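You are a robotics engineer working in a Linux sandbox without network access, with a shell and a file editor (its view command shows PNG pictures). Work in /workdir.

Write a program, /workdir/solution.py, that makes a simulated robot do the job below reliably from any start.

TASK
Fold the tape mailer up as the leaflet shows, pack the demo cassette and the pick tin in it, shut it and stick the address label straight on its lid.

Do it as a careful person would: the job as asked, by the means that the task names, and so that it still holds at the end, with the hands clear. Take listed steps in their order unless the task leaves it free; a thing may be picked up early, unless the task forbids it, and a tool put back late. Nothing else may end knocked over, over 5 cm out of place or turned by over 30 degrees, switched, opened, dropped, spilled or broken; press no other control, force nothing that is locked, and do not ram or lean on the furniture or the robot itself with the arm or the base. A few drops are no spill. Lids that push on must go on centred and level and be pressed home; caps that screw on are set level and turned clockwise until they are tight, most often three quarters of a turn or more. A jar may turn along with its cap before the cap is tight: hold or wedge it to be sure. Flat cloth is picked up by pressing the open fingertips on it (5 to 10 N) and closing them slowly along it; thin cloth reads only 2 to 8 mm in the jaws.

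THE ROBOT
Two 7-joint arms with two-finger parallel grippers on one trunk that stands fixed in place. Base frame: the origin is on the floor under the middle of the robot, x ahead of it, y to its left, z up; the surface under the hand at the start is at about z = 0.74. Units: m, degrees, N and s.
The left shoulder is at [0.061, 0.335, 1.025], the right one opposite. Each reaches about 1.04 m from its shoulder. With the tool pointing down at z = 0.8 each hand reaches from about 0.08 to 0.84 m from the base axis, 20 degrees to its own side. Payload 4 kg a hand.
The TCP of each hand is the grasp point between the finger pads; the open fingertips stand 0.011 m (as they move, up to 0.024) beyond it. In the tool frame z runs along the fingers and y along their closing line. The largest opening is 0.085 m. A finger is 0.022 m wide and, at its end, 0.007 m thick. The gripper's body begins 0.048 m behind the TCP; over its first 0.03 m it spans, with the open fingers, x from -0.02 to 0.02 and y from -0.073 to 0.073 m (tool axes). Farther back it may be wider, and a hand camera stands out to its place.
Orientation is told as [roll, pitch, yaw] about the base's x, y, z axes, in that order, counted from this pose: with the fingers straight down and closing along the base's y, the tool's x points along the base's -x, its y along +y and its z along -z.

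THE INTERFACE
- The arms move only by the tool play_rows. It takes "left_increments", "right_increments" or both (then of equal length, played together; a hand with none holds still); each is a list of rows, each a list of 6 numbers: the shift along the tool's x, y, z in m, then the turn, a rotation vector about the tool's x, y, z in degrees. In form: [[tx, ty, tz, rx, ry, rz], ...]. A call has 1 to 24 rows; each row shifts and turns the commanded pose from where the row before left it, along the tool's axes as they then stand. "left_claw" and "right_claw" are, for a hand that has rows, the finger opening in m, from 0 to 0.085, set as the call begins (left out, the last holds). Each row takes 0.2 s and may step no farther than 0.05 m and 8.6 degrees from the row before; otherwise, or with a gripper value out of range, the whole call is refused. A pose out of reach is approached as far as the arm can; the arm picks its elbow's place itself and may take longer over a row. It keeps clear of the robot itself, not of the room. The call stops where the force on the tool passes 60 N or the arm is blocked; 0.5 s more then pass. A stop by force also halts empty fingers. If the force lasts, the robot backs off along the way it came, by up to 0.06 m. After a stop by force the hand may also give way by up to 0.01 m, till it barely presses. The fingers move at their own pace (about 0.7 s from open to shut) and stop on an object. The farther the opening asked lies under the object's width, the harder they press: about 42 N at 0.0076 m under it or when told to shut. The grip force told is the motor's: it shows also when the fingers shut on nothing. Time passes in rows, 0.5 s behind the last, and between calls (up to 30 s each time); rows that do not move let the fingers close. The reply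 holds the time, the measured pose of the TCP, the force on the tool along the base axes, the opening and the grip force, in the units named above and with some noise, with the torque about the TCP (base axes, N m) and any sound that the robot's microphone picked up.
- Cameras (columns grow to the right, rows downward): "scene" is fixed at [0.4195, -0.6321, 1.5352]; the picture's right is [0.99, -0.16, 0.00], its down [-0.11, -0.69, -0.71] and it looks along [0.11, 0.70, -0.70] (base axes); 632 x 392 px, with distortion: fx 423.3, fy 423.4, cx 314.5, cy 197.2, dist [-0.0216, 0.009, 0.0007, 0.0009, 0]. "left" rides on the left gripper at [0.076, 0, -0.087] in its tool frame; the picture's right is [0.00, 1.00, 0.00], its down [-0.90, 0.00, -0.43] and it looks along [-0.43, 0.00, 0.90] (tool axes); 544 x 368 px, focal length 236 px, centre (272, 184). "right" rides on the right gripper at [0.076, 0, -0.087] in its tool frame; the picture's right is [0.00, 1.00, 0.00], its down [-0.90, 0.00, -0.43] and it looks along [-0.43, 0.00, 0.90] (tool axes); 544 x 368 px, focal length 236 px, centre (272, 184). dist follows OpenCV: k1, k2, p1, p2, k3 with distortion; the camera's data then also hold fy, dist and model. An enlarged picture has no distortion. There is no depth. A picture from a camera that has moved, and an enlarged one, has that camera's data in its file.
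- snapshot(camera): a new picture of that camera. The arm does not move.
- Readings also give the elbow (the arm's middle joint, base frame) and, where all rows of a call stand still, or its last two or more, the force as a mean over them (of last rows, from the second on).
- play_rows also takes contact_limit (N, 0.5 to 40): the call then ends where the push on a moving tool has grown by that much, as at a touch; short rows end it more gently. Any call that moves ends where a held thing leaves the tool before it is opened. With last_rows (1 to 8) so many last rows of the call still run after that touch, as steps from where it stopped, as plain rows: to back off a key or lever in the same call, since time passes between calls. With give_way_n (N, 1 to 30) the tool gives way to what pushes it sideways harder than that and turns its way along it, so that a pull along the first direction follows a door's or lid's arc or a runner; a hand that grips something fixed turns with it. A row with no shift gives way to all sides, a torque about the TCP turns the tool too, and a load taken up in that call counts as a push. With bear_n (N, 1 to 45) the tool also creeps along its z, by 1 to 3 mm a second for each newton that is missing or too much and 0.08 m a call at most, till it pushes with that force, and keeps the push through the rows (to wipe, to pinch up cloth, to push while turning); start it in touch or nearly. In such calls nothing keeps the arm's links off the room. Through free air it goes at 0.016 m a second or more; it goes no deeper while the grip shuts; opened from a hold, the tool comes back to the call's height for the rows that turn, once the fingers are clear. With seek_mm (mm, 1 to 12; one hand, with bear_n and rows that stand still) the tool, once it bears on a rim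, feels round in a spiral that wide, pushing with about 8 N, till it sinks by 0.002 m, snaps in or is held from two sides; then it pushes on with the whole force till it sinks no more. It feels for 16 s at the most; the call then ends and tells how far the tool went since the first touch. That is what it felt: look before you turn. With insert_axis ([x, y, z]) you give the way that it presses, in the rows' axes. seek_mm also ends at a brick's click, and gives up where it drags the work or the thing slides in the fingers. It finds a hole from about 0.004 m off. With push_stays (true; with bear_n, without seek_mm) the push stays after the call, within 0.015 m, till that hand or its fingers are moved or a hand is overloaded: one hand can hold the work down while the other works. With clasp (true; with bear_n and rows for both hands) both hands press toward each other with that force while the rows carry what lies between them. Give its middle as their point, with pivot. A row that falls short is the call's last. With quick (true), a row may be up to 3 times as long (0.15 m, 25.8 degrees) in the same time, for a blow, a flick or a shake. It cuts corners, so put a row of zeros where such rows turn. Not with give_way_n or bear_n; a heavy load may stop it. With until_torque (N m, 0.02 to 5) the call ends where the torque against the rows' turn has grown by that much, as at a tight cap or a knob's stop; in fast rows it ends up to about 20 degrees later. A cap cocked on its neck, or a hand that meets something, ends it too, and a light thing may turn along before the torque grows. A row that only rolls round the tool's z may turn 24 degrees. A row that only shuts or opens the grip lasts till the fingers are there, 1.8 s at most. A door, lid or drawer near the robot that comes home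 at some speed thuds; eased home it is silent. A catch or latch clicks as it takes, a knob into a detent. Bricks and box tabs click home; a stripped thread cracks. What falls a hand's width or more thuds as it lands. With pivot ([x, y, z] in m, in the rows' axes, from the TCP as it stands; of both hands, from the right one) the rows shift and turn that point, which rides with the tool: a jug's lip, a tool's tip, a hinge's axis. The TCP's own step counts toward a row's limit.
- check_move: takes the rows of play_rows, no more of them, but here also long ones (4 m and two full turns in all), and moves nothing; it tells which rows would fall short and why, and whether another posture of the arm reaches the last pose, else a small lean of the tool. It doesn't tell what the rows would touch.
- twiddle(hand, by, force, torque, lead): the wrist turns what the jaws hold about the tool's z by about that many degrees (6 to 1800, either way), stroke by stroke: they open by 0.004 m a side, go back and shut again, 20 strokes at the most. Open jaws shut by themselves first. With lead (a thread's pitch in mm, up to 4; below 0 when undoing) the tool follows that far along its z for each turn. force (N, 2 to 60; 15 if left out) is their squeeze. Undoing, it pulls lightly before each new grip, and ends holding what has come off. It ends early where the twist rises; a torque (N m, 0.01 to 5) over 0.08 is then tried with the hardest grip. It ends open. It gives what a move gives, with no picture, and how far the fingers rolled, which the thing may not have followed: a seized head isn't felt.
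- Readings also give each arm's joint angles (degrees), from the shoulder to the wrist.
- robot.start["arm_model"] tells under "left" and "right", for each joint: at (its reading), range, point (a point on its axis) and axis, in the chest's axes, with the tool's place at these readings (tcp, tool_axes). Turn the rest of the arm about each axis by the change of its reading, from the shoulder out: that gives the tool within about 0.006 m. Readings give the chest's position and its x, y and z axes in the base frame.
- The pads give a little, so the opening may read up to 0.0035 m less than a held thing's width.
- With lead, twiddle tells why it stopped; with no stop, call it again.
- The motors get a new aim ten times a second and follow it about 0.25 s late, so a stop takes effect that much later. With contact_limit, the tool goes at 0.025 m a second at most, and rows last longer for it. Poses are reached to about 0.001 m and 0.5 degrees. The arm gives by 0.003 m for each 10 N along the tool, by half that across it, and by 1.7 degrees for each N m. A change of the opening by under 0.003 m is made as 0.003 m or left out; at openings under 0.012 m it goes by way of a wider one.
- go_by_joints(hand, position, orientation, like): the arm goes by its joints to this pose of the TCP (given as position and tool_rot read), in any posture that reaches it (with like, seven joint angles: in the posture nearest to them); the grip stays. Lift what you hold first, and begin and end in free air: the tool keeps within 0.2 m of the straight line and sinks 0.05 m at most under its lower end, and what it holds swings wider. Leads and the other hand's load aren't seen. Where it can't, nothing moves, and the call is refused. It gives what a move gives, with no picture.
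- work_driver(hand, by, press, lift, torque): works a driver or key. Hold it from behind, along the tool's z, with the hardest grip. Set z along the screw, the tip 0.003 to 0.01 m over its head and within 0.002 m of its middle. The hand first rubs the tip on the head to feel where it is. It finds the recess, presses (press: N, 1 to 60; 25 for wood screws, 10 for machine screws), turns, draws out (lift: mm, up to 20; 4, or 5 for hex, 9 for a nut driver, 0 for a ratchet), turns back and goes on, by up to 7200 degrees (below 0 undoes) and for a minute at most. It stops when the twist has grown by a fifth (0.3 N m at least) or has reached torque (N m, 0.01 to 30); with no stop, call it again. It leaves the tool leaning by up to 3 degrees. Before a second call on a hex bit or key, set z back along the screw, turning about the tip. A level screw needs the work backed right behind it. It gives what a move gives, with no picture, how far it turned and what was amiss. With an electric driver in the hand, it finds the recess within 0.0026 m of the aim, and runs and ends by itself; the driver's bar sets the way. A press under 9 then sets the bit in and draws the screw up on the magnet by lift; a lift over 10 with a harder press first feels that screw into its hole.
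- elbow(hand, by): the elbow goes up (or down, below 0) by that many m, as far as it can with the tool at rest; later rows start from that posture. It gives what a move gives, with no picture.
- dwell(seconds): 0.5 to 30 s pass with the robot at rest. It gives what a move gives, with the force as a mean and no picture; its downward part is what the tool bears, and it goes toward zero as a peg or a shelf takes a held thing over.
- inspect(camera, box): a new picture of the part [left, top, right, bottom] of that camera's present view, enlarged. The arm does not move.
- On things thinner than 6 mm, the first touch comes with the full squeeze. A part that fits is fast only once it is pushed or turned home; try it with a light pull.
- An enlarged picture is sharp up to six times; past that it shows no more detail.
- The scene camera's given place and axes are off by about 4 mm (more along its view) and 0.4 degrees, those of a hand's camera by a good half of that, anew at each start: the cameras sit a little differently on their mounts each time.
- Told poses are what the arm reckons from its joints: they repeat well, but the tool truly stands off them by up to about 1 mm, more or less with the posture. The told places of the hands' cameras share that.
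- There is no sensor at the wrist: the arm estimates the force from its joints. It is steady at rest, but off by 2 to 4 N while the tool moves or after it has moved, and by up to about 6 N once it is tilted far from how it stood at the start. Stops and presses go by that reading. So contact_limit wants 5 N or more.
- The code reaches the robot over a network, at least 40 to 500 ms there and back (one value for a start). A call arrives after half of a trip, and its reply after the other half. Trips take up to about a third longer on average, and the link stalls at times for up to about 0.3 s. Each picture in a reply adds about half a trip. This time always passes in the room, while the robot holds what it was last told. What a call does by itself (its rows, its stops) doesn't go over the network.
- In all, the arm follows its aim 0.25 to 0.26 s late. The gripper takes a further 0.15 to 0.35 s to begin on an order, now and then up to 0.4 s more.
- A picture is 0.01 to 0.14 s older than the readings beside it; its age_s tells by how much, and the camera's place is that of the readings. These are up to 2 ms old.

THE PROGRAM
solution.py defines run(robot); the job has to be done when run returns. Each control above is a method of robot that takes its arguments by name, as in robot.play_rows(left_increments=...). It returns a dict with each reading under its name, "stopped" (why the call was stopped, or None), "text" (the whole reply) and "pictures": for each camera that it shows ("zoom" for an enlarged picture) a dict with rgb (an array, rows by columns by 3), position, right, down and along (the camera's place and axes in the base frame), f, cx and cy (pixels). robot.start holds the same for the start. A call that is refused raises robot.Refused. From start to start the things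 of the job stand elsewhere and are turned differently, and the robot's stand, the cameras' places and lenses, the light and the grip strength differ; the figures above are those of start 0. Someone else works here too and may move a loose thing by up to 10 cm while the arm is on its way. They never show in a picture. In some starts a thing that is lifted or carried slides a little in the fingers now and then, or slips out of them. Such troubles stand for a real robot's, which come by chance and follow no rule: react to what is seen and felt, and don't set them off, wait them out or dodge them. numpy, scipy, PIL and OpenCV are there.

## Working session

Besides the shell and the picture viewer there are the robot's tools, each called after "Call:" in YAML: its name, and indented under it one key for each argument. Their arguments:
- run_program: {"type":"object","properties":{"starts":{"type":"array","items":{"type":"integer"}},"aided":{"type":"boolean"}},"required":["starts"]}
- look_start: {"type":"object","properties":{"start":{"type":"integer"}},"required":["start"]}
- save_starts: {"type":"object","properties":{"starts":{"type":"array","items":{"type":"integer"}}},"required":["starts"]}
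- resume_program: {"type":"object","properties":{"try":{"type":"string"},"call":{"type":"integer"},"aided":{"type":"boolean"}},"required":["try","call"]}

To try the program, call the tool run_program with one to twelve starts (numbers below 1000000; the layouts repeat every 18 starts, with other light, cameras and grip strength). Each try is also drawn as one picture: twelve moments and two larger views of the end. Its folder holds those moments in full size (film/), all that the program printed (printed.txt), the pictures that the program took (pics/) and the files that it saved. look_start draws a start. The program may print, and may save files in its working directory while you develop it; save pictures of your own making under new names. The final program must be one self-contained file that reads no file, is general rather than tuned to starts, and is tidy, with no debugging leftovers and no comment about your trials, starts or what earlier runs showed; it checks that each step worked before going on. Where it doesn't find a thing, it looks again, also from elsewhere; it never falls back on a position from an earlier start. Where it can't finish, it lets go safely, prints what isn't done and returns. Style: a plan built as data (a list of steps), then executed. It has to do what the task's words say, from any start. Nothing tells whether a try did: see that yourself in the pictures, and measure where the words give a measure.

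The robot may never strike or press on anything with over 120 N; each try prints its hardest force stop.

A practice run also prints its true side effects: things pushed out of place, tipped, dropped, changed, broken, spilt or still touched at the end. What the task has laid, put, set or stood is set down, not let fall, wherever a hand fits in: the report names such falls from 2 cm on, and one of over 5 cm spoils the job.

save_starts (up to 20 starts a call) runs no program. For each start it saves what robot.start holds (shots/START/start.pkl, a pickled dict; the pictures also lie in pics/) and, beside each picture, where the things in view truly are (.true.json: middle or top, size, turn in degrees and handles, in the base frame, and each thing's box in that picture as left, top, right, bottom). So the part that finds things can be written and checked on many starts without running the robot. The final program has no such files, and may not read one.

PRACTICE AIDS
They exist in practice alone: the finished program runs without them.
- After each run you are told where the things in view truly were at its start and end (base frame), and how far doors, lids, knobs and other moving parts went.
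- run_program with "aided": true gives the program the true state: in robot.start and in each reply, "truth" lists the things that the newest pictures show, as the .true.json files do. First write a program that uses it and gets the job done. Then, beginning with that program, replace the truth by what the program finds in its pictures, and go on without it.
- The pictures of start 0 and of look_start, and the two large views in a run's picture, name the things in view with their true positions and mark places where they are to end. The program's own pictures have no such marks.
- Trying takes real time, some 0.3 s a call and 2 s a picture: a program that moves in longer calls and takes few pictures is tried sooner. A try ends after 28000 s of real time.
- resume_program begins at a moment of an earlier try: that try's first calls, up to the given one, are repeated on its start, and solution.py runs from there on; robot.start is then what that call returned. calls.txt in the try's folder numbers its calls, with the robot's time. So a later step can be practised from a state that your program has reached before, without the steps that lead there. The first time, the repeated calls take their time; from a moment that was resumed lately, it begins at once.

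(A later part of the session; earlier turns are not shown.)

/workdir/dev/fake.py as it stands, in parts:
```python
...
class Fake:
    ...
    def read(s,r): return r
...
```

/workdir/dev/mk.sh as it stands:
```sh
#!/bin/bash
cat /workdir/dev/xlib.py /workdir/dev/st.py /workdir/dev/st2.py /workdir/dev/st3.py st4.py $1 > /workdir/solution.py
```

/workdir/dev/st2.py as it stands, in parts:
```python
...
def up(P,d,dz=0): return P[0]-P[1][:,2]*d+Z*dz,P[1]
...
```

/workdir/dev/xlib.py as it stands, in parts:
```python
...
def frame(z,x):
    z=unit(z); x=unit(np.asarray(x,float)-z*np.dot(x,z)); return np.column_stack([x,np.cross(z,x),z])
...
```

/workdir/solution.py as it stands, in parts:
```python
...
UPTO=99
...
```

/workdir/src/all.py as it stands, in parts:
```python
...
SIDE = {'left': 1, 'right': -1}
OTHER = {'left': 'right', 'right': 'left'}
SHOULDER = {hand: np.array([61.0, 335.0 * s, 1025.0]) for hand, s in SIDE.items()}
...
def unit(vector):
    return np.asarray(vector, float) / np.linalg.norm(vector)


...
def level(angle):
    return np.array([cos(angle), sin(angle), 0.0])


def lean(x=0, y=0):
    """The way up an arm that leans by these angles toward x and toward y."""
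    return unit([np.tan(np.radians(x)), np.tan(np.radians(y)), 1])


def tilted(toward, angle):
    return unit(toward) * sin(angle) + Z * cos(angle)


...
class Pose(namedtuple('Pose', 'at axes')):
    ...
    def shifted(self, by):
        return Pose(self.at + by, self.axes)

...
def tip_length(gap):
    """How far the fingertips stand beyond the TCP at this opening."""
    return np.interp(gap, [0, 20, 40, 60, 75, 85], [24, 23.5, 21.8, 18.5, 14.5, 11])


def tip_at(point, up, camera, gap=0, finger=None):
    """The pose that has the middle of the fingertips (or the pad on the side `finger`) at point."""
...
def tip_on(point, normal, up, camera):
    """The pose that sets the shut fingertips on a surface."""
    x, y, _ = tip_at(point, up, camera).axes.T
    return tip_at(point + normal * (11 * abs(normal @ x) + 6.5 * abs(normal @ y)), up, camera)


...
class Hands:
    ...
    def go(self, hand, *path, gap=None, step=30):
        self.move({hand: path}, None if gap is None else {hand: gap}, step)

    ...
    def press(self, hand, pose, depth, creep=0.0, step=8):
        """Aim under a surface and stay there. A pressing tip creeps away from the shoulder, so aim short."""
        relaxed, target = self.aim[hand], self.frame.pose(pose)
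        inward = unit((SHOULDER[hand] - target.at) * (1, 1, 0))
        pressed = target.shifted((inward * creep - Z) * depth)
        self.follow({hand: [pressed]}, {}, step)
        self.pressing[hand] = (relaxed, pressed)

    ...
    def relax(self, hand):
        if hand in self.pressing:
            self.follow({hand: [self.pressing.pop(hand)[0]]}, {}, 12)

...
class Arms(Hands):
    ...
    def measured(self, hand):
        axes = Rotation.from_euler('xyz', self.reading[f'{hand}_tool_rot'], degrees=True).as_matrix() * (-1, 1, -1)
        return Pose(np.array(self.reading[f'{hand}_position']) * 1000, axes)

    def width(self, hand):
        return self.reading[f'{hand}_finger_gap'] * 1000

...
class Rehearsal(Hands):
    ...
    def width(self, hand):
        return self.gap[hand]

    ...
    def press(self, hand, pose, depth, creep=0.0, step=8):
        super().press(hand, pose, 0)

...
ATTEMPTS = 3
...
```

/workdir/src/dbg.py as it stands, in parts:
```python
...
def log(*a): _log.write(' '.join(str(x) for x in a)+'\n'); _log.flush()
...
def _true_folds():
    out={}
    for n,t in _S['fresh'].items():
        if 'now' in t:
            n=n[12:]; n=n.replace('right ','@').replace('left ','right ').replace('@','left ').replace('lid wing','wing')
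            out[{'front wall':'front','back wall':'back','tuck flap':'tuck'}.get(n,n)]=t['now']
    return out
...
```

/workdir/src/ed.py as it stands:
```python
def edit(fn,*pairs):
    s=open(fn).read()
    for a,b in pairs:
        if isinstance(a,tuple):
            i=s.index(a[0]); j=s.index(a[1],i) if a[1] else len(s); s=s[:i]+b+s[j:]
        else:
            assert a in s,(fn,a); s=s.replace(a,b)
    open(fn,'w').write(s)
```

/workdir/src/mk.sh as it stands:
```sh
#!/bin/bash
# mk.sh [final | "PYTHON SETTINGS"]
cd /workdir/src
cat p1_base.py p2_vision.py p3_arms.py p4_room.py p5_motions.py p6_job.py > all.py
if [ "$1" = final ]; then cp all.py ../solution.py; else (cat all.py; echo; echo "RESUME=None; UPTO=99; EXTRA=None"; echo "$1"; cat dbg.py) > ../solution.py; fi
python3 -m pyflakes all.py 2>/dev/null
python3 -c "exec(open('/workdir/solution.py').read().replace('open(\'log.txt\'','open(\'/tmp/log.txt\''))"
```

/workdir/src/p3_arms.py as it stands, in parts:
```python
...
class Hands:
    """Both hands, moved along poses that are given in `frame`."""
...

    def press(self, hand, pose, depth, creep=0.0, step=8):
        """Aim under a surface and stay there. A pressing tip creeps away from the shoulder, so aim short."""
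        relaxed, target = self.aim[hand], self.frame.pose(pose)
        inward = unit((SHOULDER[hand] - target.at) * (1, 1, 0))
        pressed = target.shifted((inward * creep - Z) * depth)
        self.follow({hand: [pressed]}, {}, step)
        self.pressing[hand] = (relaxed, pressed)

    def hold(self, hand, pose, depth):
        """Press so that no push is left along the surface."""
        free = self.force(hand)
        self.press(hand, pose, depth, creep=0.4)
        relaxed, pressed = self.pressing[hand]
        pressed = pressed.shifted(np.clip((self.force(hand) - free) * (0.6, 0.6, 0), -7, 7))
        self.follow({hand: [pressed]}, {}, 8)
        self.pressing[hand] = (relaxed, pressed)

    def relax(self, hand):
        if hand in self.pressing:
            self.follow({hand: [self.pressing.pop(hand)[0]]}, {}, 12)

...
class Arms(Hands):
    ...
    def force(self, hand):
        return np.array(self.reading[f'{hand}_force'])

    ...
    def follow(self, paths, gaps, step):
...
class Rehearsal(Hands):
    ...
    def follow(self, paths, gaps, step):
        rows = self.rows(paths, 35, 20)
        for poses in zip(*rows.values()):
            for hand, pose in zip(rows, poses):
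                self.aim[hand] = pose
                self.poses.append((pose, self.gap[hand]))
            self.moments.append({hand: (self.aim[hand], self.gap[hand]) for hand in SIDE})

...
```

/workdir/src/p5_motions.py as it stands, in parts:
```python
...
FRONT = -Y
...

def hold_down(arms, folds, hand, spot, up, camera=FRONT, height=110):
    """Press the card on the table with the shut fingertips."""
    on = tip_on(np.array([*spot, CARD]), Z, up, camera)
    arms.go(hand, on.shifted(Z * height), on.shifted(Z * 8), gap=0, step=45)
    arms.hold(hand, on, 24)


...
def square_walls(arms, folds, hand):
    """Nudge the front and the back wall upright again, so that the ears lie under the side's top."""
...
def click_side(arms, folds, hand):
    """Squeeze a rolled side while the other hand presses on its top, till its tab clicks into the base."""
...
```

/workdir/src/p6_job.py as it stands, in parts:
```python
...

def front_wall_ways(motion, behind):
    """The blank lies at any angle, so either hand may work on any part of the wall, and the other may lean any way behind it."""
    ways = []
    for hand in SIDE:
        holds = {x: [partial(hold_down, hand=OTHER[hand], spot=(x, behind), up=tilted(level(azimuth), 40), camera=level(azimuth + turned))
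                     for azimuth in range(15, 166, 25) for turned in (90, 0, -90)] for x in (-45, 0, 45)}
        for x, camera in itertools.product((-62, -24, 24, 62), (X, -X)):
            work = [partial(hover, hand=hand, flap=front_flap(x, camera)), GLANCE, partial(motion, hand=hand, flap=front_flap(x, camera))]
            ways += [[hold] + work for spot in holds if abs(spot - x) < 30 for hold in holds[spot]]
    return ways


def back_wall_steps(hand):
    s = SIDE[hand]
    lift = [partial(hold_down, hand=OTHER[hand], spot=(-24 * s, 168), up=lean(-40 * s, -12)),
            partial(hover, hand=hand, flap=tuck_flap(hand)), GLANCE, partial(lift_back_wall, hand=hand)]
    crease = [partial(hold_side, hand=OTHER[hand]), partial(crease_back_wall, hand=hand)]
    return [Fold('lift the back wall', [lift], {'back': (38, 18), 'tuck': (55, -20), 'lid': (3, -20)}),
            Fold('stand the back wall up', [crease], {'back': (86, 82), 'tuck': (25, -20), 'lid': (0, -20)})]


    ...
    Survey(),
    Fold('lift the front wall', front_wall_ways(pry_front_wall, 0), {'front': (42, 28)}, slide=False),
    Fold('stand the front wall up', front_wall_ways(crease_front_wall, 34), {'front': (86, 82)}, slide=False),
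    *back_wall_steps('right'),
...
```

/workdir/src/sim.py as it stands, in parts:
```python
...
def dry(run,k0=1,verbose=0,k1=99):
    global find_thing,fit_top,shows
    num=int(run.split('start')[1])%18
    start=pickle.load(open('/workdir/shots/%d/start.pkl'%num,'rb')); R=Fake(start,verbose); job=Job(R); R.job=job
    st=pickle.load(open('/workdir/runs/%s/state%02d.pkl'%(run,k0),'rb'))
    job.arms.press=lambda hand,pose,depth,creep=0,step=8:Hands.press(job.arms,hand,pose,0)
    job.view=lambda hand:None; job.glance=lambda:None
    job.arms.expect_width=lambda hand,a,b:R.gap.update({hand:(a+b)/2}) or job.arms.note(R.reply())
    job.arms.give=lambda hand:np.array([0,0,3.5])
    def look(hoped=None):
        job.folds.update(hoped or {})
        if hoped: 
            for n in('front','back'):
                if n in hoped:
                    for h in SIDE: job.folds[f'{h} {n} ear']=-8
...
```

Call:
run_program:
  starts: [38,41,44,49]
  aided: true

```text
start 38: the program ran to its end; ended at 580 s after 327 calls; force stops 0; side effects: none; picture: runs/078_start38/film.png
truly, at the start (base frame, m): tape mailer middle [0.472, 0.202, 0.742], turned -119.0 degrees; demo cassette middle [0.554, 0.484, 0.786], turned -57.0 degrees; tape mailer inside top [0.475, 0.2, 0.743], turned -119.0 degrees; pick tin middle [0.496, 0.445, 0.76], turned -57.0 degrees; address label middle [0.497, -0.214, 0.816], turned -98.0 degrees; tape mailer right inner wall middle [0.388, 0.052, 0.742], turned to -0.0 degrees (shut 90.0, open 0.0); tape mailer right wall top middle [0.403, 0.078, 0.742], turned to -0.0 degrees (shut 90.0, open 0.0); order board middle [0.529, 0.467, 0.752], turned -57.0 degrees; tape mailer right outer wall middle [0.418, 0.105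, 0.742], turned to -0.0 degrees (shut 90.0, open 0.0); tape mailer right back ear middle [0.488, 0.077, 0.742], turned to -0.0 degrees (shut 90.0, open 0.0); tape mailer right front ear middle [0.357, 0.15, 0.742], turned to 0.0 degrees (shut 90.0, open 0.0); red synthesizer lead middle [0.696, 0.615, 0.75]; tape mailer right lid wing middle [0.559, 0.048, 0.742], turned to 0.0 degrees (shut 90.0, open 0.0); tape mailer left inner wall middle [0.555, 0.352, 0.741], turned to -0.0 degrees (shut 90.0, open 0.0); yellow synthesizer lead middle [0.697, 0.673, 0.75]; tape mailer back wall middle [0.539, 0.165, 0.742], turned to -0.0 degrees (shut 90.0, open 0.0)
truly, at the end (base frame, m): tape mailer middle [0.43, 0.214, 0.741], turned 86.0 degrees; demo cassette middle [0.556, 0.484, 0.786], turned -55.0 degrees; tape mailer inside top [0.426, 0.214, 0.743], turned 86.0 degrees; pick tin middle [0.499, 0.444, 0.76], turned -55.0 degrees; address label middle [0.497, -0.214, 0.816], turned -98.0 degrees; tape mailer tuck flap middle [0.368, 0.218, 0.914], turned to 17.2 degrees (shut 90.0, open 0.0); tape mailer right lid wing middle [0.376, 0.309, 0.844], turned to 1.3 degrees (shut 90.0, open 0.0); tape mailer lid middle [0.37, 0.218, 0.843], turned to -1.0 degrees (shut 90.0, open 0.0); tape mailer left lid wing middle [0.363, 0.126, 0.844], turned to 0.3 degrees (shut 90.0, open 0.0); tape mailer right inner wall middle [0.436, 0.306, 0.8], turned to 76.8 degrees (shut 90.0, open 0.0); tape mailer right wall top middle [0.438, 0.331, 0.788], turned to 33.2 degrees (shut 90.0, open 0.0); tape mailer right back ear middle [0.405, 0.299, 0.77], turned to 81.3 degrees (shut 90.0, open 0.0); tape mailer right outer wall middle [0.437, 0.314, 0.763], turned to 51.4 degrees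 (shut 90.0, open 0.0); tape mailer back wall middle [0.378, 0.217, 0.769], turned to 84.0 degrees (shut 90.0, open 0.0); tape mailer left back ear middle [0.368, 0.117, 0.767], turned to -10.0 degrees (shut 90.0, open 0.0); tape mailer right front ear middle [0.466, 0.294, 0.769], turned to 82.1 degrees (shut 90.0, open 0.0)
truly, parts that move: tape mailer right inner wall turns from 90 (shut) to 0 (open) degrees: -0 at the start, -0 to 135 on the way, 76.8 at the end; tape mailer right wall top turns from 90 (shut) to 0 (open) degrees: -0 at the start, -0 to 75.7 on the way, 33.2 at the end; tape mailer right outer wall turns from 90 (shut) to 0 (open) degrees: -0 at the start, -0.2 to 91.2 on the way, 51.4 at the end; tape mailer right back ear turns from 90 (shut) to 0 (open) degrees: -0 at the start, -27.6 to 139.7 on the way, 81.3 at the end; tape mailer right front ear turns from 90 (shut) to 0 (open) degrees: 0 at the start, -29.9 to 139.4 on the way, 82.1 at the end; tape mailer right lid wing turns from 90 (shut) to 0 (open) degrees: 0 at the start, 0 to 1.7 on the way, 1.3 at the end; tape mailer left inner wall turns from 90 (shut) to 0 (open) degrees: -0 at the start, -0 to 0.1 on the way, -0 at the end; tape mailer back wall turns from 90 (shut) to 0 (open) degrees: -0 at the start, -0.1 to 148 on the way, 84 at the end
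Gave up (it did not work in 3 attempts). Not done: roll the left side over its ears; turn the right ears in; roll the right side over its ears; pack the cassette; pack the pick tin; turn the left wing in; turn the right wing in; bend the tuck flap; shut the lid; stick the label on

start 41: the program ran to its end; ended at 430 s after 230 calls; force stops 0; side effects: post box right side is still touched; post box right inner is still touched; post box left inner is still touched; picture: runs/078_start41/film.png
truly, at the start (base frame, m): tape mailer middle [0.489, 0.198, 0.741], turned -128.0 degrees; demo cassette middle [0.524, 0.427, 0.786], turned -116.0 degrees; tape mailer inside top [0.492, 0.196, 0.743], turned -128.0 degrees; pick tin middle [0.461, 0.457, 0.76], turned -116.0 degrees; address label middle [0.522, -0.27, 0.816], turned -59.0 degrees; tape mailer right inner wall middle [0.383, 0.063, 0.741], turned to -0.0 degrees (shut 90.0, open 0.0); tape mailer right wall top middle [0.401, 0.087, 0.741], turned to -0.0 degrees (shut 90.0, open 0.0); tape mailer right outer wall middle [0.42, 0.111, 0.741], turned to -0.0 degrees (shut 90.0, open 0.0); order board middle [0.497, 0.44, 0.751], turned -116.0 degrees; tape mailer right back ear middle [0.485, 0.072, 0.741], turned to 0.0 degrees (shut 90.0, open 0.0); tape mailer right front ear middle [0.368, 0.165, 0.741], turned to -0.0 degrees (shut 90.0, open 0.0); tape mailer left front ear middle [0.493, 0.324, 0.741], turned to -0.0 degrees (shut 90.0, open 0.0); tape mailer right lid wing middle [0.551, 0.032, 0.741], turned to 0.0 degrees (shut 90.0, open 0.0); tape mailer left inner wall middle [0.596, 0.333, 0.741], turned to -0.0 degrees (shut 90.0, open 0.0); tape mailer left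 wall top middle [0.577, 0.31, 0.741], turned to -0.0 degrees (shut 90.0, open 0.0); tape mailer left outer wall middle [0.558, 0.285, 0.741], turned to -0.0 degrees (shut 90.0, open 0.0)
truly, at the end (base frame, m): tape mailer middle [0.412, 0.117, 0.743], turned 90.0 degrees; demo cassette middle [0.524, 0.427, 0.786], turned -116.0 degrees; tape mailer inside top [0.408, 0.117, 0.744], turned 90.0 degrees; pick tin middle [0.461, 0.457, 0.76], turned -116.0 degrees; address label middle [0.522, -0.27, 0.816], turned -59.0 degrees; tape mailer right wall top middle [0.413, 0.197, 0.797], turned to 80.5 degrees (shut 90.0, open 0.0); tape mailer right front ear middle [0.441, 0.197, 0.768], turned to 89.8 degrees (shut 90.0, open 0.0); tape mailer right inner wall middle [0.413, 0.194, 0.771], turned to 99.9 degrees (shut 90.0, open 0.0); tape mailer right outer wall middle [0.413, 0.2, 0.769], turned to 90.3 degrees (shut 90.0, open 0.0); tape mailer left inner wall middle [0.411, 0.001, 0.822], turned to 31.4 degrees (shut 90.0, open 0.0); tape mailer right back ear middle [0.385, 0.197, 0.768], turned to 89.8 degrees (shut 90.0, open 0.0); tape mailer left wall top middle [0.411, 0.001, 0.793], turned to 7.1 degrees (shut 90.0, open 0.0); tape mailer left lid wing middle [0.36, 0.027, 0.847], turned to 0.3 degrees (shut 90.0, open 0.0); tape mailer left front ear middle [0.44, 0.035, 0.771], turned to 85.5 degrees (shut 90.0, open 0.0); tape mailer right lid wing middle [0.361, 0.211, 0.844], turned to 1.3 degrees (shut 90.0, open 0.0); tape mailer front wall middle [0.462, 0.117, 0.77], turned to 88.7 degrees (shut 90.0, open 0.0)
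truly, parts that move: tape mailer right inner wall turns from 90 (shut) to 0 (open) degrees: -0 at the start, -0 to 107.7 on the way, 99.9 at the end; tape mailer right wall top turns from 90 (shut) to 0 (open) degrees: -0 at the start, -0 to 83.4 on the way, 80.5 at the end; tape mailer right outer wall turns from 90 (shut) to 0 (open) degrees: -0 at the start, -0.2 to 91.6 on the way, 90.3 at the end; tape mailer right back ear turns from 90 (shut) to 0 (open) degrees: 0 at the start, -26.6 to 145.1 on the way, 89.8 at the end; tape mailer right front ear turns from 90 (shut) to 0 (open) degrees: -0 at the start, -11.9 to 141.6 on the way, 89.8 at the end; tape mailer left front ear turns from 90 (shut) to 0 (open) degrees: -0 at the start, -27.9 to 144.6 on the way, 85.5 at the end; tape mailer right lid wing turns from 90 (shut) to 0 (open) degrees: 0 at the start, 0 to 1.5 on the way, 1.3 at the end; tape mailer left inner wall turns from 90 (shut) to 0 (open) degrees: -0 at the start, -0 to 56.3 on the way, 31.4 at the end
roll the right side over its ears: out of reach, approached as far as the arm can: row 1 (row 1: the arm would meet the other arm; short by 0.023 m and 5.0 degrees)
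Gave up (out of reach, approached as far as the arm can: row 1 (row 1: the arm would meet the other arm; short by 0.03 m and 0.0 degrees)). Not done: roll the right side over its ears; pack the cassette; pack the pick tin; turn the left wing in; turn the right wing in; bend the tuck flap; shut the lid; stick the label on

start 44: the program ran to its end; ended at 552 s after 337 calls; force stops 0; side effects: none; picture: runs/078_start44/film.png
truly, at the start (base frame, m): tape mailer middle [0.634, -0.029, 0.741], turned -89.0 degrees; demo cassette middle [0.735, 0.334, 0.786], turned 46.0 degrees; tape mailer inside top [0.638, -0.029, 0.743], turned -89.0 degrees; pick tin middle [0.785, 0.284, 0.76], turned 46.0 degrees; address label middle [0.589, -0.359, 0.816], turned -82.0 degrees; tape mailer right front ear middle [0.561, -0.131, 0.741], turned to -0.0 degrees (shut 90.0, open 0.0); tape mailer right inner wall middle [0.637, -0.201, 0.741], turned to -0.0 degrees (shut 90.0, open 0.0); label feeder middle [0.644, -0.351, 0.777], turned -82.0 degrees; tape mailer right wall top middle [0.636, -0.171, 0.741], turned to -0.0 degrees (shut 90.0, open 0.0); tape mailer right outer wall middle [0.636, -0.14, 0.741], turned to -0.0 degrees (shut 90.0, open 0.0); tape mailer left inner wall middle [0.632, 0.143, 0.741], turned to -0.0 degrees (shut 90.0, open 0.0); tape mailer left front ear middle [0.558, 0.071, 0.741], turned to -0.0 degrees (shut 90.0, open 0.0); tape mailer left wall top middle [0.632, 0.113, 0.741], turned to -0.0 degrees (shut 90.0, open 0.0); tape mailer front wall middle [0.558, -0.03, 0.741], turned to 0.0 degrees (shut 90.0, open 0.0); tape mailer left outer wall middle [0.633, 0.082, 0.741], turned to -0.0 degrees (shut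 90.0, open 0.0); tape mailer right back ear middle [0.711, -0.129, 0.741], turned to 0.0 degrees (shut 90.0, open 0.0)
truly, at the end (base frame, m): tape mailer middle [0.528, 0.135, 0.741], turned 108.0 degrees; demo cassette middle [0.735, 0.334, 0.786], turned 46.0 degrees; tape mailer inside top [0.524, 0.134, 0.743], turned 108.0 degrees; pick tin middle [0.785, 0.284, 0.76], turned 46.0 degrees; address label middle [0.589, -0.359, 0.816], turned -82.0 degrees; tape mailer right lid wing middle [0.443, 0.203, 0.844], turned to 1.3 degrees (shut 90.0, open 0.0); tape mailer tuck flap middle [0.473, 0.116, 0.913], turned to 22.8 degrees (shut 90.0, open 0.0); tape mailer lid middle [0.471, 0.116, 0.843], turned to -0.8 degrees (shut 90.0, open 0.0); tape mailer left lid wing middle [0.501, 0.029, 0.844], turned to 0.3 degrees (shut 90.0, open 0.0); tape mailer right inner wall middle [0.499, 0.223, 0.799], turned to 77.3 degrees (shut 90.0, open 0.0); tape mailer right wall top middle [0.491, 0.247, 0.788], turned to 34.6 degrees (shut 90.0, open 0.0); tape mailer right back ear middle [0.473, 0.204, 0.769], turned to 82.1 degrees (shut 90.0, open 0.0); tape mailer right outer wall middle [0.496, 0.23, 0.763], turned to 50.9 degrees (shut 90.0, open 0.0); tape mailer back wall middle [0.479, 0.118, 0.769], turned to 84.3 degrees (shut 90.0, open 0.0); tape mailer right front ear middle [0.531, 0.223, 0.769], turned to 81.4 degrees (shut 90.0, open 0.0); tape mailer left back ear middle [0.507, 0.022, 0.767], turned to -10.9 degrees (shut 90.0, open 0.0)
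truly, parts that move: tape mailer right front ear turns from 90 (shut) to 0 (open) degrees: -0 at the start, -27.9 to 140.9 on the way, 81.4 at the end; tape mailer right inner wall turns from 90 (shut) to 0 (open) degrees: -0 at the start, -0 to 132.9 on the way, 77.3 at the end; tape mailer right wall top turns from 90 (shut) to 0 (open) degrees: -0 at the start, -0 to 76.3 on the way, 34.6 at the end; tape mailer right outer wall turns from 90 (shut) to 0 (open) degrees: -0 at the start, -0.2 to 93.3 on the way, 50.9 at the end; tape mailer left inner wall turns from 90 (shut) to 0 (open) degrees: -0 at the start, -0.1 to -0 on the way, -0 at the end; tape mailer left front ear turns from 90 (shut) to 0 (open) degrees: -0 at the start, -27.9 to -0 on the way, -11.2 at the end; tape mailer left wall top turns from 90 (shut) to 0 (open) degrees: -0 at the start, -0.1 to -0 on the way, 0 at the end; tape mailer front wall turns from 90 (shut) to 0 (open) degrees: 0 at the start, 0 to 146.7 on the way, 84.3 at the end
Gave up (it did not work in 3 attempts). Not done: roll the left side over its ears; turn the right ears in; roll the right side over its ears; pack the cassette; pack the pick tin; turn the left wing in; turn the right wing in; bend the tuck flap; shut the lid; stick the label on

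start 49: the program ran to its end; ended at 354 s after 219 calls; force stops 0; side effects: post box front is still touched; post box right side is still touched; post box right inner is still touched; picture: runs/078_start49/film.png
truly, at the start (base frame, m): tape mailer middle [0.628, -0.043, 0.741], turned -22.0 degrees; demo cassette middle [0.564, 0.286, 0.786], turned -143.0 degrees; tape mailer inside top [0.629, -0.039, 0.743], turned -22.0 degrees; pick tin middle [0.522, 0.342, 0.76], turned -143.0 degrees; address label middle [0.56, -0.225, 0.816], turned -106.0 degrees; label feeder middle [0.613, -0.24, 0.777], turned -106.0 degrees; tape mailer left front ear middle [0.506, -0.075, 0.741], turned to -0.0 degrees (shut 90.0, open 0.0); tape mailer front wall middle [0.599, -0.113, 0.741], turned to 0.0 degrees (shut 90.0, open 0.0); tape mailer left outer wall middle [0.525, -0.001, 0.741], turned to -0.0 degrees (shut 90.0, open 0.0); tape mailer right front ear middle [0.693, -0.15, 0.741], turned to -0.0 degrees (shut 90.0, open 0.0); tape mailer left wall top middle [0.496, 0.01, 0.741], turned to -0.0 degrees (shut 90.0, open 0.0); tape mailer left inner wall middle [0.468, 0.021, 0.741], turned to -0.0 degrees (shut 90.0, open 0.0); order board middle [0.546, 0.31, 0.751], turned -143.0 degrees; tape mailer right outer wall middle [0.731, -0.084, 0.741], turned to -0.0 degrees (shut 90.0, open 0.0); tape mailer left back ear middle [0.562, 0.064, 0.741], turned to 0.0 degrees (shut 90.0, open 0.0); tape mailer back wall middle [0.656, 0.028, 0.741], turned to -0.0 degrees (shut 90.0, open 0.0)
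truly, at the end (base frame, m): tape mailer middle [0.593, 0.105, 0.945], turned 101.0 degrees; demo cassette middle [0.564, 0.286, 0.786], turned -143.0 degrees; pick tin middle [0.522, 0.342, 0.76], turned -143.0 degrees; address label middle [0.56, -0.225, 0.816], turned -106.0 degrees; tape mailer right front ear middle [0.553, 0.187, 0.941], turned to 89.9 degrees (shut 90.0, open 0.0); tape mailer right wall top middle [0.523, 0.169, 0.917], turned to 50.6 degrees (shut 90.0, open 0.0); tape mailer right inner wall middle [0.548, 0.167, 0.916], turned to 123.4 degrees (shut 90.0, open 0.0); tape mailer right outer wall middle [0.551, 0.175, 0.911], turned to 90.5 degrees (shut 90.0, open 0.0); tape mailer front wall middle [0.571, 0.127, 0.996], turned to 80.4 degrees (shut 90.0, open 0.0); tape mailer right back ear middle [0.548, 0.156, 0.884], turned to 89.9 degrees (shut 90.0, open 0.0); tape mailer left inner wall middle [0.621, -0.046, 1.022], turned to 0.8 degrees (shut 90.0, open 0.0); tape mailer left back ear middle [0.581, -0.013, 0.944], turned to -7.9 degrees (shut 90.0, open 0.0); tape mailer right lid wing middle [0.472, 0.143, 0.86], turned to 1.3 degrees (shut 90.0, open 0.0); tape mailer left lid wing middle [0.504, -0.018, 0.943], turned to 0.1 degrees (shut 90.0, open 0.0); tape mailer left wall top middle [0.617, -0.019, 1.009], turned to 1.0 degrees (shut 90.0, open 0.0); tape mailer back wall middle [0.562, 0.077, 0.901], turned to 80.0 degrees (shut 90.0, open 0.0)
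truly, parts that move: tape mailer left front ear turns from 90 (shut) to 0 (open) degrees: -0 at the start, -25.2 to -0 on the way, -9.3 at the end; tape mailer front wall turns from 90 (shut) to 0 (open) degrees: 0 at the start, 0 to 145.4 on the way, 80.4 at the end; tape mailer left outer wall turns from 90 (shut) to 0 (open) degrees: -0 at the start, -0 to 3.2 on the way, 0.8 at the end; tape mailer right front ear turns from 90 (shut) to 0 (open) degrees: -0 at the start, -25.2 to 140 on the way, 89.9 at the end; tape mailer left wall top turns from 90 (shut) to 0 (open) degrees: -0 at the start, -0 to 1 on the way, 1 at the end; tape mailer left inner wall turns from 90 (shut) to 0 (open) degrees: -0 at the start, -0 to 0.8 on the way, 0.8 at the end; tape mailer right outer wall turns from 90 (shut) to 0 (open) degrees: -0 at the start, -0.1 to 93.4 on the way, 90.5 at the end; tape mailer left back ear turns from 90 (shut) to 0 (open) degrees: 0 at the start, -24.1 to 0.1 on the way, -7.9 at the end
Gave up (the mailer was not made out). Not done: roll the left side over its ears; turn the right ears in; roll the right side over its ears; pack the cassette; pack the pick tin; turn the left wing in; turn the right wing in; bend the tuck flap; shut the lid; stick the label on
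```

```bash
/workdir/dev/S
```

```text
== 078_start38
0@0 find-tin 0.57  [-0.2 -0.1 -0.9] 0.1 find-cassette 0.70  [-4.9 -0.5 -0.9] 0.3 find-label 0.71  [0.9 -0.2 -0.3] -0.5 | edge 303.0 table 740.1
1@15 COST0.7 <front=39/39>
2@37 COST1.5 <front=85/85>
3@55 >[604, 108, 106] <front=84/85> <front=84 back=34 lid=-1/1 tuck=22/21>
4@94 <front=84 back=84 lid=2/2 tuck=25/25>
5@109 >[412, 132, 90] <front=84 back=82> <front=78 back=78 LfrontE=82/80 LbackE=80/80>
6@138 left-tool <front=80 back=82 Louter=89/90> left-tool left-tool <front=84 back=84/84 Louter=52/51> left-tool left-tool <front=84 back=85/84 Louter=52/51> | PRINT Gave up (it did not work in 3 attempts). Not done: roll the left side over its ears; turn the right ears | END call 327 real 1130
== 078_start41
0@0 find-tin 0.53  [-1.2 -1.9 0.] 0.2 find-cassette 0.70  [-6.6 -0.7 -0.] 0.2 find-label 0.64  [-0.5 1.1 0.4] 0.2 | edge 303.0 table 740.1
1@15 COST0.6 <front=38/38>
2@37 COST0.7 <front=84/85>
3@55 >[616, 84, 106] <front=84> <front=84 back=34 lid=-1/1 tuck=23/22>
4@93 <front=84 back=84 lid=2/1 tuck=25/25>
5@108 >[412, 48, 82] <front=84 back=82> <front=78 back=77 LfrontE=84/82 LbackE=84/82>
6@137 click <front=87 back=87 Louter=89/90>
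7@180 >[412, 120, 90] <front=87 back=88> <front=87 back=88 RfrontE=80/82>
8@210 !225 right hand out of reach, approached as far as the arm can: row 7 (row 7: the arm would meet the other arm; short by 0.009 !227 right hand out of reach, approached as far as the arm can: row 1 (row 1: the arm would meet the other arm; short by 0.023 | PRINT roll the right side over its ears: out of reach, approached as far as the arm can: row 1 (row 1: the arm !229 right hand out of reach, approached as far as the arm can: row 1 (row 1: the arm would meet the other arm; short by 0.03  !230 right hand out of reach, approached as far as the arm can: row 1 (row 1: the arm would meet the other arm; short by 0.03  | PRINT Gave up (out of reach, approached as far as the arm can: row 1 (row 1: the arm would meet the other arm; | END call 230 real 832
== 078_start44
0@0 find-tin 0.20  [6.2 1.5 -0.1] -2.4 find-cassette 0.61  [4.7 -2.2 -0.4] -0.8 find-label 0.72  [-1.7 0.8 -0.3] 0.2 | edge 447.0 table 739.8
1@15 <front=39/37>
2@37 <front=84/84>
3@55 >[736, -60, 90] <front=83> <front=84> COST0.7 <front=83 back=34 lid=-0/1 tuck=20/21>
4@102 >[544, 36, 106] <front=83 back=33> <front=83 back=84 lid=1/1 tuck=25/25>
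5@125 <front=77 back=78 LfrontE=79/80 LbackE=81/82>
6@146 left-tool <front=80 back=82 Louter=90/90> left-tool left-tool <front=83 back=84/84 Louter=52/51> left-tool left-tool <front=83 back=85/84 Louter=51/51> | PRINT Gave up (it did not work in 3 attempts). Not done: roll the left side over its ears; turn the right ears | END call 337 real 1077
== 078_start49
0@0 find-tin 0.41  [-4. -3.6 1.3] 0.4 find-cassette 0.57  [-5.9 -1.6 1.1] 0.5 find-label 0.79  [-1.1 -0. 1.2] -0.1 | edge 399.0 table 741.3
1@15 COST1.3 <front=37/38>
2@37 COST1.0 <front=84/83>
3@55 >[688, 36, 98] <front=82> COST0.7 <front=83 back=34 lid=-1/1 tuck=23/22>
4@94 <front=82 back=84 lid=0/1 tuck=26/26>
5@109 >[484, -36, 82] <front=82 back=80> COST0.8 <front=78 back=75 LfrontE=81/79 LbackE=83/82>
6@138 >[484, 24, 98] <front=82 back=74> COST1.2 left-tool <q0.00 front=82/80 back=75/80 Louter=52/90> | PRINT Gave up (the mailer was not made out). Not done: roll the left side over its ears; turn the right ears i | END call 219 real 725
```

```bash
cd /workdir/src
cat > x0.py <<'E'
def probe(arms,hand,tag,hinges=('front',),cam=None,save=False):
    if isinstance(arms,Rehearsal): return
    _S['fresh']={}
    for c in ([cam] if cam else SIDE):
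        r=arms.robot.snapshot(camera=c); im=r['pictures'][c]['rgb']
    tf=_true_folds(); m=_S['fresh'].get('tape mailer'); out=[]
    for h in ([hand] if hand else SIDE):
        q=arms.measured(h); tip=(q.at+q.axes[:,2]*tip_length(arms.width(h))-arms.frame.origin)@arms.frame.axes
        out+=[h[0],tip,'F',np.round(np.array(r[h+'_force'])@arms.frame.axes).astype(int),'w%.1f'%(r[h+'_finger_gap']*1000)]
    log(*[' '.join(str(x).split()) for x in ['P',tag,*out,[round(tf[h]) if h in tf else '?' for h in hinges],'' if m is None else ((np.array(m['centre'])*1000-arms.frame.origin)@arms.frame.axes)[:2]]])
E
cat > x2.py <<'E'
RESUME=('078_start38',6); UPTO=6; ATTEMPTS=1
def _c(arms, folds, hand):
    s, presser = SIDE[hand], OTHER[hand]
    P=partial(probe,arms,None,hinges=('left outer wall','left wall top','left inner wall','front','back','left front ear','left back ear'))
    def astride(x):
        return tip_at((s * x, -19, 37), lean(0, -31), FRONT)
    def on_top(x, z, forward=13):
        return tip_on(np.array([s * x, 13, z]), Z, lean(-48 * s, -forward), FRONT)
    P('rolled')
    arms.go(hand, tip_at((72 * s, -4, 28), lean(0, -12), FRONT), astride(71), gap=28)
    arms.go(hand, *[astride(76)] * 3, gap=15); P('astride')
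    arms.relax(presser)
    arms.go(presser, on_top(-10, 50, 15), step=40)
    arms.go(presser, on_top(40, 76, 17), on_top(85.5, 72), on_top(85.5, 66), step=40); P('over')
    arms.clicked = False
    for x in (85.5, 84, 82.5):
        arms.go(presser, on_top(x, 65))
        arms.press(presser, on_top(x, 59), 15, creep=0.35, step=5); P('press%.1f'%x)
        for middle, gap in ((78.5, 5), (77, 14), (78.5, 5), (78, 22), (77, 13)):
            if not arms.clicked:
                arms.go(hand, *[astride(middle)] * 3, gap=gap); P(gap)
        arms.relax(presser); P('relax')
        if arms.clicked:
            break
click_side.__code__=_c.__code__
E
./mk.sh "$(cat x0.py x2.py)"
```

```text
(no output)
```

Call:
resume_program:
  try: "078_start38"
  call: 138
  aided: true

```text
start 38: the program crashed; ended at 304 s after 25 calls; force stops 0; side effects: post box is still touched; post box right side is still touched; post box right inner is still touched; picture: runs/079_start38/film.png
truly, at the start (base frame, m): tape mailer middle [0.472, 0.202, 0.742], turned -119.0 degrees; demo cassette middle [0.554, 0.484, 0.786], turned -57.0 degrees; tape mailer inside top [0.475, 0.2, 0.743], turned -119.0 degrees; pick tin middle [0.496, 0.445, 0.76], turned -57.0 degrees; address label middle [0.497, -0.214, 0.816], turned -98.0 degrees; tape mailer right inner wall middle [0.388, 0.052, 0.742], turned to -0.0 degrees (shut 90.0, open 0.0); tape mailer right wall top middle [0.403, 0.078, 0.742], turned to -0.0 degrees (shut 90.0, open 0.0); order board middle [0.529, 0.467, 0.752], turned -57.0 degrees; tape mailer right outer wall middle [0.418, 0.105, 0.742], turned to -0.0 degrees (shut 90.0, open 0.0); tape mailer right back ear middle [0.488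, 0.077, 0.742], turned to -0.0 degrees (shut 90.0, open 0.0); tape mailer right front ear middle [0.357, 0.15, 0.742], turned to 0.0 degrees (shut 90.0, open 0.0); red synthesizer lead middle [0.696, 0.615, 0.75]; tape mailer right lid wing middle [0.559, 0.048, 0.742], turned to 0.0 degrees (shut 90.0, open 0.0); tape mailer left inner wall middle [0.555, 0.352, 0.741], turned to -0.0 degrees (shut 90.0, open 0.0); yellow synthesizer lead middle [0.697, 0.673, 0.75]; tape mailer back wall middle [0.539, 0.165, 0.742], turned to -0.0 degrees (shut 90.0, open 0.0)
truly, at the end (base frame, m): tape mailer middle [0.412, 0.13, 0.741], turned 90.0 degrees; demo cassette middle [0.556, 0.484, 0.786], turned -55.0 degrees; tape mailer inside top [0.408, 0.13, 0.743], turned 90.0 degrees; pick tin middle [0.499, 0.444, 0.76], turned -55.0 degrees; address label middle [0.497, -0.214, 0.816], turned -98.0 degrees; tape mailer right inner wall middle [0.412, 0.198, 0.78], turned to 132.9 degrees (shut 90.0, open 0.0); tape mailer right wall top middle [0.412, 0.212, 0.8], turned to 16.2 degrees (shut 90.0, open 0.0); tape mailer right outer wall middle [0.412, 0.214, 0.769], turned to 90.4 degrees (shut 90.0, open 0.0); tape mailer right front ear middle [0.445, 0.21, 0.771], turned to 90.0 degrees (shut 90.0, open 0.0); tape mailer right back ear middle [0.379, 0.21, 0.771], turned to 89.9 degrees (shut 90.0, open 0.0); tape mailer front wall middle [0.466, 0.131, 0.768], turned to 80.2 degrees (shut 90.0, open 0.0); tape mailer back wall middle [0.358, 0.13, 0.769], turned to 79.2 degrees (shut 90.0, open 0.0); tape mailer left outer wall middle [0.413, 0.019, 0.742], turned to 1.0 degrees (shut 90.0, open 0.0); tape mailer left front ear middle [0.471, 0.03, 0.766], turned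 to -12.4 degrees (shut 90.0, open 0.0); tape mailer right lid wing middle [0.345, 0.222, 0.843], turned to 1.4 degrees (shut 90.0, open 0.0); tape mailer left back ear middle [0.355, 0.029, 0.766], turned to -10.1 degrees (shut 90.0, open 0.0)
truly, parts that move: tape mailer right inner wall turns from 90 (shut) to 0 (open) degrees: -0 at the start, -0 to 133.2 on the way, 132.9 at the end; tape mailer right wall top turns from 90 (shut) to 0 (open) degrees: -0 at the start, -0 to 16.7 on the way, 16.2 at the end; tape mailer right outer wall turns from 90 (shut) to 0 (open) degrees: -0 at the start, -0.2 to 92.9 on the way, 90.4 at the end; tape mailer right back ear turns from 90 (shut) to 0 (open) degrees: -0 at the start, -27.6 to 139.7 on the way, 89.9 at the end; tape mailer right front ear turns from 90 (shut) to 0 (open) degrees: 0 at the start, -29.9 to 139.4 on the way, 90 at the end; tape mailer right lid wing turns from 90 (shut) to 0 (open) degrees: 0 at the start, 0 to 1.4 on the way, 1.4 at the end; tape mailer left inner wall turns from 90 (shut) to 0 (open) degrees: -0 at the start, -0 to 0.1 on the way, 0 at the end; tape mailer back wall turns from 90 (shut) to 0 (open) degrees: -0 at the start, -0.1 to 148 on the way, 79.2 at the end
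Traceback (most recent call last):
  File "solution.py", line 1833, in run
    try: _run(r)
         ~~~~^^^
  File "solution.py", line 1683, in run
    carry_out(job, step)
    ~~~~~~~~~^^^^^^^^^^^
  File "solution.py", line 1824, in carry_out
    _carry(job,step)
    ~~~~~~^^^^^^^^^^
  File "solution.py", line 1669, in carry_out
    step.attempt(job)
    ~~~~~~~~~~~~^^^^^
  File "solution.py", line 1504, in attempt
    super().attempt(job)
    ~~~~~~~~~~~~~~~^^^^^
  File "solution.py", line 1488, in attempt
    job.play(job.easiest(self.ways))
    ~~~~~~~~^^^^^^^^^^^^^^^^^^^^^^^^
  File "solution.py", line 1780, in _pl
    log('  play c%d cost %.2f'%(_S['calls'],job.cost(Rehearsal(motions,job.folds,{h:job.mailer.local(p) for h,p in job.arms.aim.items()})))); return _play(job,motions)
                                                                                                                                                     ~~~~~^^^^^^^^^^^^^
  File "solution.py", line 1361, in play
    motion(self.arms, self.folds)
    ~~~~~~^^^^^^^^^^^^^^^^^^^^^^^
  File "solution.py", line 1710, in _c
    P('rolled')
    ~^^^^^^^^^^
  File "solution.py", line 1700, in probe
    out+=[h[0],tip,'F',np.round(np.array(r[h+'_force'])@arms.frame.axes).astype(int),'w%.1f'%(r[h+'_finger_gap']*1000)]
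                                         ~^^^^^^^^^^^^
KeyError: 'left_force'
```

```bash
/workdir/dev/L | grep -v "give\|PRINT"
```

```text
== 079_start38
STEP 6 roll the left side over its ears call 138 t=258/484
  play c138 cost 0.14
   hold r F [-1.7 -0.3 34.7] aim off [ -8.2   5.8 -24. ]
  glance#16 c143 q0.72 (413 131 90) err [ 1.1 -0.9] 0.3 RfrontE=0/-12 RbackE=-0/-10
   width left 2.9
Traceback (most recent call last):
  File "solution.py", line 1833, in run
    try: _run(r)
         ~~~~^^^
  File "solution.py", line 1683, in run
    carry_out(job, step)
    ~~~~~~~~~^^^^^^^^^^^
  File "solution.py", line 1824, in carry_out
    _carry(job,step)
    ~~~~~~^^^^^^^^^^
  File "solution.py", line 1669, in carry_out
    step.attempt(job)
    ~~~~~~~~~~~~^^^^^
  File "solution.py", line 1504, in attempt
    super().attempt(job)
    ~~~~~~~~~~~~~~~^^^^^
  File "solution.py", line 1488, in attempt
    job.play(job.easiest(self.ways))
    ~~~~~~~~^^^^^^^^^^^^^^^^^^^^^^^^
  File "solution.py", line 1780, in _pl
    log('  play c%d cost %.2f'%(_S['calls'],job.cost(Rehearsal(motions,job.folds,{h:job.mailer.local(p) for h,p in job.arms.aim.items()})))); return _play(job,motions)
                                                                                                                                                     ~~~~~^^^^^^^^^^^^^
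  File "solution.py", line 1361, in play
    motion(self.arms, self.folds)
    ~~~~~~^^^^^^^^^^^^^^^^^^^^^^^
  File "solution.py", line 1710, in _c
    P('rolled')
    ~^^^^^^^^^^
  File "solution.py", line 1700, in probe
    out+=[h[0],tip,'F',np.round(np.array(r[h+'_force'])@arms.frame.axes).astype(int),'w%.1f'%(r[h+'_finger_gap']*1000)]
                                         ~^^^^^^^^^^^^
KeyError: 'left_force'
```

```bash
cd /workdir/src; sed -i "s/np.array(r\[h+'_force'\])/arms.force(h)/; s/(r\[h+'_finger_gap'\]\*1000)/arms.width(h)/" x0.py
python3 - <<'E'
s=open('x2.py').read()
s+='''
_sq=square_walls.__code__
import types
_sqf=types.FunctionType(_sq,globals())
def _s2(arms,folds,hand):
    P=partial(probe,arms,hand,hinges=('front','back','left front ear','left back ear'))
    P('before'); _sqf(arms,folds,hand); P('squared')
square_walls.__code__=_s2.__code__
'''
open('x2.py','w').write(s)
E
./mk.sh "$(cat x0.py x2.py)"
```

```text
(no output)
```

Call:
resume_program:
  try: "078_start38"
  call: 138
  aided: true

```text
start 38: the program ran to its end; ended at 305 s after 31 calls; force stops 1, the hardest at 60 N; side effects: none; picture: runs/080_start38/film.png
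truly, at the start (base frame, m): tape mailer middle [0.472, 0.202, 0.742], turned -119.0 degrees; demo cassette middle [0.554, 0.484, 0.786], turned -57.0 degrees; tape mailer inside top [0.475, 0.2, 0.743], turned -119.0 degrees; pick tin middle [0.496, 0.445, 0.76], turned -57.0 degrees; address label middle [0.497, -0.214, 0.816], turned -98.0 degrees; tape mailer right inner wall middle [0.388, 0.052, 0.742], turned to -0.0 degrees (shut 90.0, open 0.0); tape mailer right wall top middle [0.403, 0.078, 0.742], turned to -0.0 degrees (shut 90.0, open 0.0); order board middle [0.529, 0.467, 0.752], turned -57.0 degrees; tape mailer right outer wall middle [0.418, 0.105, 0.742], turned to -0.0 degrees (shut 90.0, open 0.0); tape mailer right back ear middle [0.488, 0.077, 0.742], turned to -0.0 degrees (shut 90.0, open 0.0); tape mailer right front ear middle [0.357, 0.15, 0.742], turned to 0.0 degrees (shut 90.0, open 0.0); red synthesizer lead middle [0.696, 0.615, 0.75]; tape mailer right lid wing middle [0.559, 0.048, 0.742], turned to 0.0 degrees (shut 90.0, open 0.0); tape mailer left inner wall middle [0.555, 0.352, 0.741], turned to -0.0 degrees (shut 90.0, open 0.0); yellow synthesizer lead middle [0.697, 0.673, 0.75]; tape mailer back wall middle [0.539, 0.165, 0.742], turned to -0.0 degrees (shut 90.0, open 0.0)
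truly, at the end (base frame, m): tape mailer middle [0.41, 0.125, 0.741], turned 89.0 degrees; demo cassette middle [0.556, 0.484, 0.786], turned -55.0 degrees; tape mailer inside top [0.406, 0.125, 0.743], turned 89.0 degrees; pick tin middle [0.499, 0.444, 0.76], turned -55.0 degrees; address label middle [0.497, -0.214, 0.816], turned -98.0 degrees; tape mailer left lid wing middle [0.343, 0.034, 0.843], turned to 0.4 degrees (shut 90.0, open 0.0); tape mailer right lid wing middle [0.346, 0.218, 0.843], turned to 1.4 degrees (shut 90.0, open 0.0); tape mailer tuck flap middle [0.343, 0.126, 0.912], turned to 25.3 degrees (shut 90.0, open 0.0); tape mailer right inner wall middle [0.411, 0.268, 0.804], turned to 29.7 degrees (shut 90.0, open 0.0); tape mailer lid middle [0.344, 0.126, 0.843], turned to 0.8 degrees (shut 90.0, open 0.0); tape mailer left back ear middle [0.351, 0.025, 0.767], turned to -10.2 degrees (shut 90.0, open 0.0); tape mailer right wall top middle [0.411, 0.255, 0.777], turned to 1.2 degrees (shut 90.0, open 0.0); tape mailer right back ear middle [0.378, 0.209, 0.771], turned to 79.5 degrees (shut 90.0, open 0.0); tape mailer right outer wall middle [0.411, 0.231, 0.758], turned to 37.3 degrees (shut 90.0, open 0.0); tape mailer left inner wall middle [0.408, -0.047, 0.742], turned to 0.0 degrees (shut 90.0, open 0.0); tape mailer left wall top middle [0.408, -0.017, 0.742], turned to -0.0 degrees (shut 90.0, open 0.0)
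truly, parts that move: tape mailer right inner wall turns from 90 (shut) to 0 (open) degrees: -0 at the start, -0 to 59.9 on the way, 29.7 at the end; tape mailer right wall top turns from 90 (shut) to 0 (open) degrees: -0 at the start, -0 to 14.7 on the way, 1.2 at the end; tape mailer right outer wall turns from 90 (shut) to 0 (open) degrees: -0 at the start, -0.1 to 80.8 on the way, 37.3 at the end; tape mailer right back ear turns from 90 (shut) to 0 (open) degrees: -0 at the start, -0 to 87.3 on the way, 79.5 at the end; tape mailer right front ear turns from 90 (shut) to 0 (open) degrees: 0 at the start, 0 to 87.4 on the way, 79.9 at the end; tape mailer right lid wing turns from 90 (shut) to 0 (open) degrees: 0 at the start, 0 to 1.5 on the way, 1.4 at the end; tape mailer left inner wall turns from 90 (shut) to 0 (open) degrees: -0 at the start, -0 to -0 on the way, 0 at the end; tape mailer back wall turns from 90 (shut) to 0 (open) degrees: -0 at the start, -0 to 84.4 on the way, 80.3 at the end
roll the left side over its ears: stopped in row 2 (right hand): the force on the tool passed its limit at 60 N (the readings are from after the stop); the commanded pose is now the measured one
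Gave up (it did not work in 1 attempts). Not done: roll the left side over its ears; turn the right ears in; roll the right side over its ears; pack the cassette; pack the pick tin; turn the left wing in; turn the right wing in; bend the tuck flap; shut the lid; stick the label on
```

```bash
/workdir/dev/L | grep -v "give\|PRINT" | tail -42
```

```text
== 080_start38
STEP 6 roll the left side over its ears call 138 t=258/1
  play c138 cost 0.14
   hold r F [-1.9  0.7 36.1] aim off [ -7.2   6.  -24. ]
  glance#16 c143 q0.75 (413 131 90) err [ 1.2 -0.7] 0.3 RfrontE=0/-12 RbackE=-0/-10
P before l [149.9 89.9 201. ] F [-2 0 3] w0.0 [78, 77, 80, 80] [-1.2 0.7]
P squared l [159.7 95.9 100.1] F [-3 0 2] w0.0 [85, 84, 80, 80] [-0.2 0.7]
   width left 2.9
   TEXT 160 stopped in row 2 (right hand): the force on the tool passed its limit at 60 N (the readings are from after the stop); the commanded pose is now the measured one
  look#17 c169 q0.79 (410 126 89) err [0.7 0.1] 0.3 front=81/? back=81/? Louter=39/37 Ltop=-18/1 Linner=47/30 RfrontE=0/-12 RbackE=-0/-10
END call 169 real 81
```

```bash
cd /workdir/runs; sed -n '150,166p' 080_start38/calls.txt | cut -c1-220; ls 080_start38/film
```

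```text
150 279.4 s play_rows
151 280.4 s play_rows
152 281.6 s play_rows
153 283.2 s play_rows
154 285.7 s play_rows
155 286.9 s play_rows
156 289.7 s play_rows
157 290.7 s play_rows
158 292.5 s play_rows
159 294.9 s play_rows
160 296.0 s play_rows
161 297.4 s play_rows
162 298.4 s play_rows
163 299.8 s play_rows
164 301.8 s play_rows
165 302.1 s snapshot
166 302.6 s snapshot
00_257s.png
01_257s.png
02_273s.png
03_273s.png
04_273s.png
05_290s.png
06_290s.png
07_305s.png
08_305s.png
09_305s.png
10_305s.png
11_305s.png
```

```bash
cd /workdir/src; python3 - <<'E'
from ed import edit
edit('p3_arms.py',
(("    def hold(self","    def relax"),'''    def hold(self, hand, pose, force):
        """Press with about this force, so that no push is left along the surface."""
        free = self.force(hand)
        self.press(hand, pose, force / 1.4, creep=0.4)
        relaxed, pressed = self.pressing[hand]
        excess = self.force(hand) - free - Z * force
        inward = unit((SHOULDER[hand] - pressed.at) * (1, 1, 0))
        pressed = pressed.shifted(np.clip(0.6 * excess - 0.24 * excess[2] * inward, -7, 7))
        self.follow({hand: [pressed]}, {}, 8)
        self.pressing[hand] = (relaxed, pressed)

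'''),
("""    def press(self, hand, pose, depth, creep=0.0, step=8):
        super().press(hand, pose, 0)
""","""    def press(self, hand, pose, *_, **__):
        super().press(hand, pose, 0)

    hold = press
"""))
edit('p5_motions.py',
("camera=FRONT, height=110):\n    \"\"\"Press the card","camera=FRONT, height=110, force=20):\n    \"\"\"Press the card"),
("arms.hold(hand, on, 24)","arms.hold(hand, on, force)"))
edit('p6_job.py',
("up=tilted(level(azimuth), 40), camera=level(azimuth + turned))\n                     for","up=tilted(level(azimuth), 40),\n                             camera=level(azimuth + turned), force=force)\n                     for"),
("def front_wall_ways(motion, behind):","def front_wall_ways(motion, behind, force):"),
("front_wall_ways(pry_front_wall, 0)","front_wall_ways(pry_front_wall, 0, 30)"),
("front_wall_ways(crease_front_wall, 34)","front_wall_ways(crease_front_wall, 34, 20)"),
("up=lean(-40 * s, -12)),","up=lean(-40 * s, -12), force=28),"))
edit('sim.py',("    job.view=lambda hand:None;","    job.arms.hold=job.arms.press\n    job.view=lambda hand:None;"))
s=open('x2.py').read()
s+='''
_go=Hands.go
def _g(s,hand,*path,**k):
    _go(s,hand,*path,**k)
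    if isinstance(s,Arms) and sys._getframe(1).f_code.co_name in('roll_side','pry'): probe(s,None,'L%d'%sys._getframe(1).f_lineno,hinges=('left outer wall','left wall top','left inner wall','front','back'))
Hands.go=_g
'''
open('x2.py','w').write(s)
E
./mk.sh "$(cat x0.py x2.py)"
```

```text
(no output)
```

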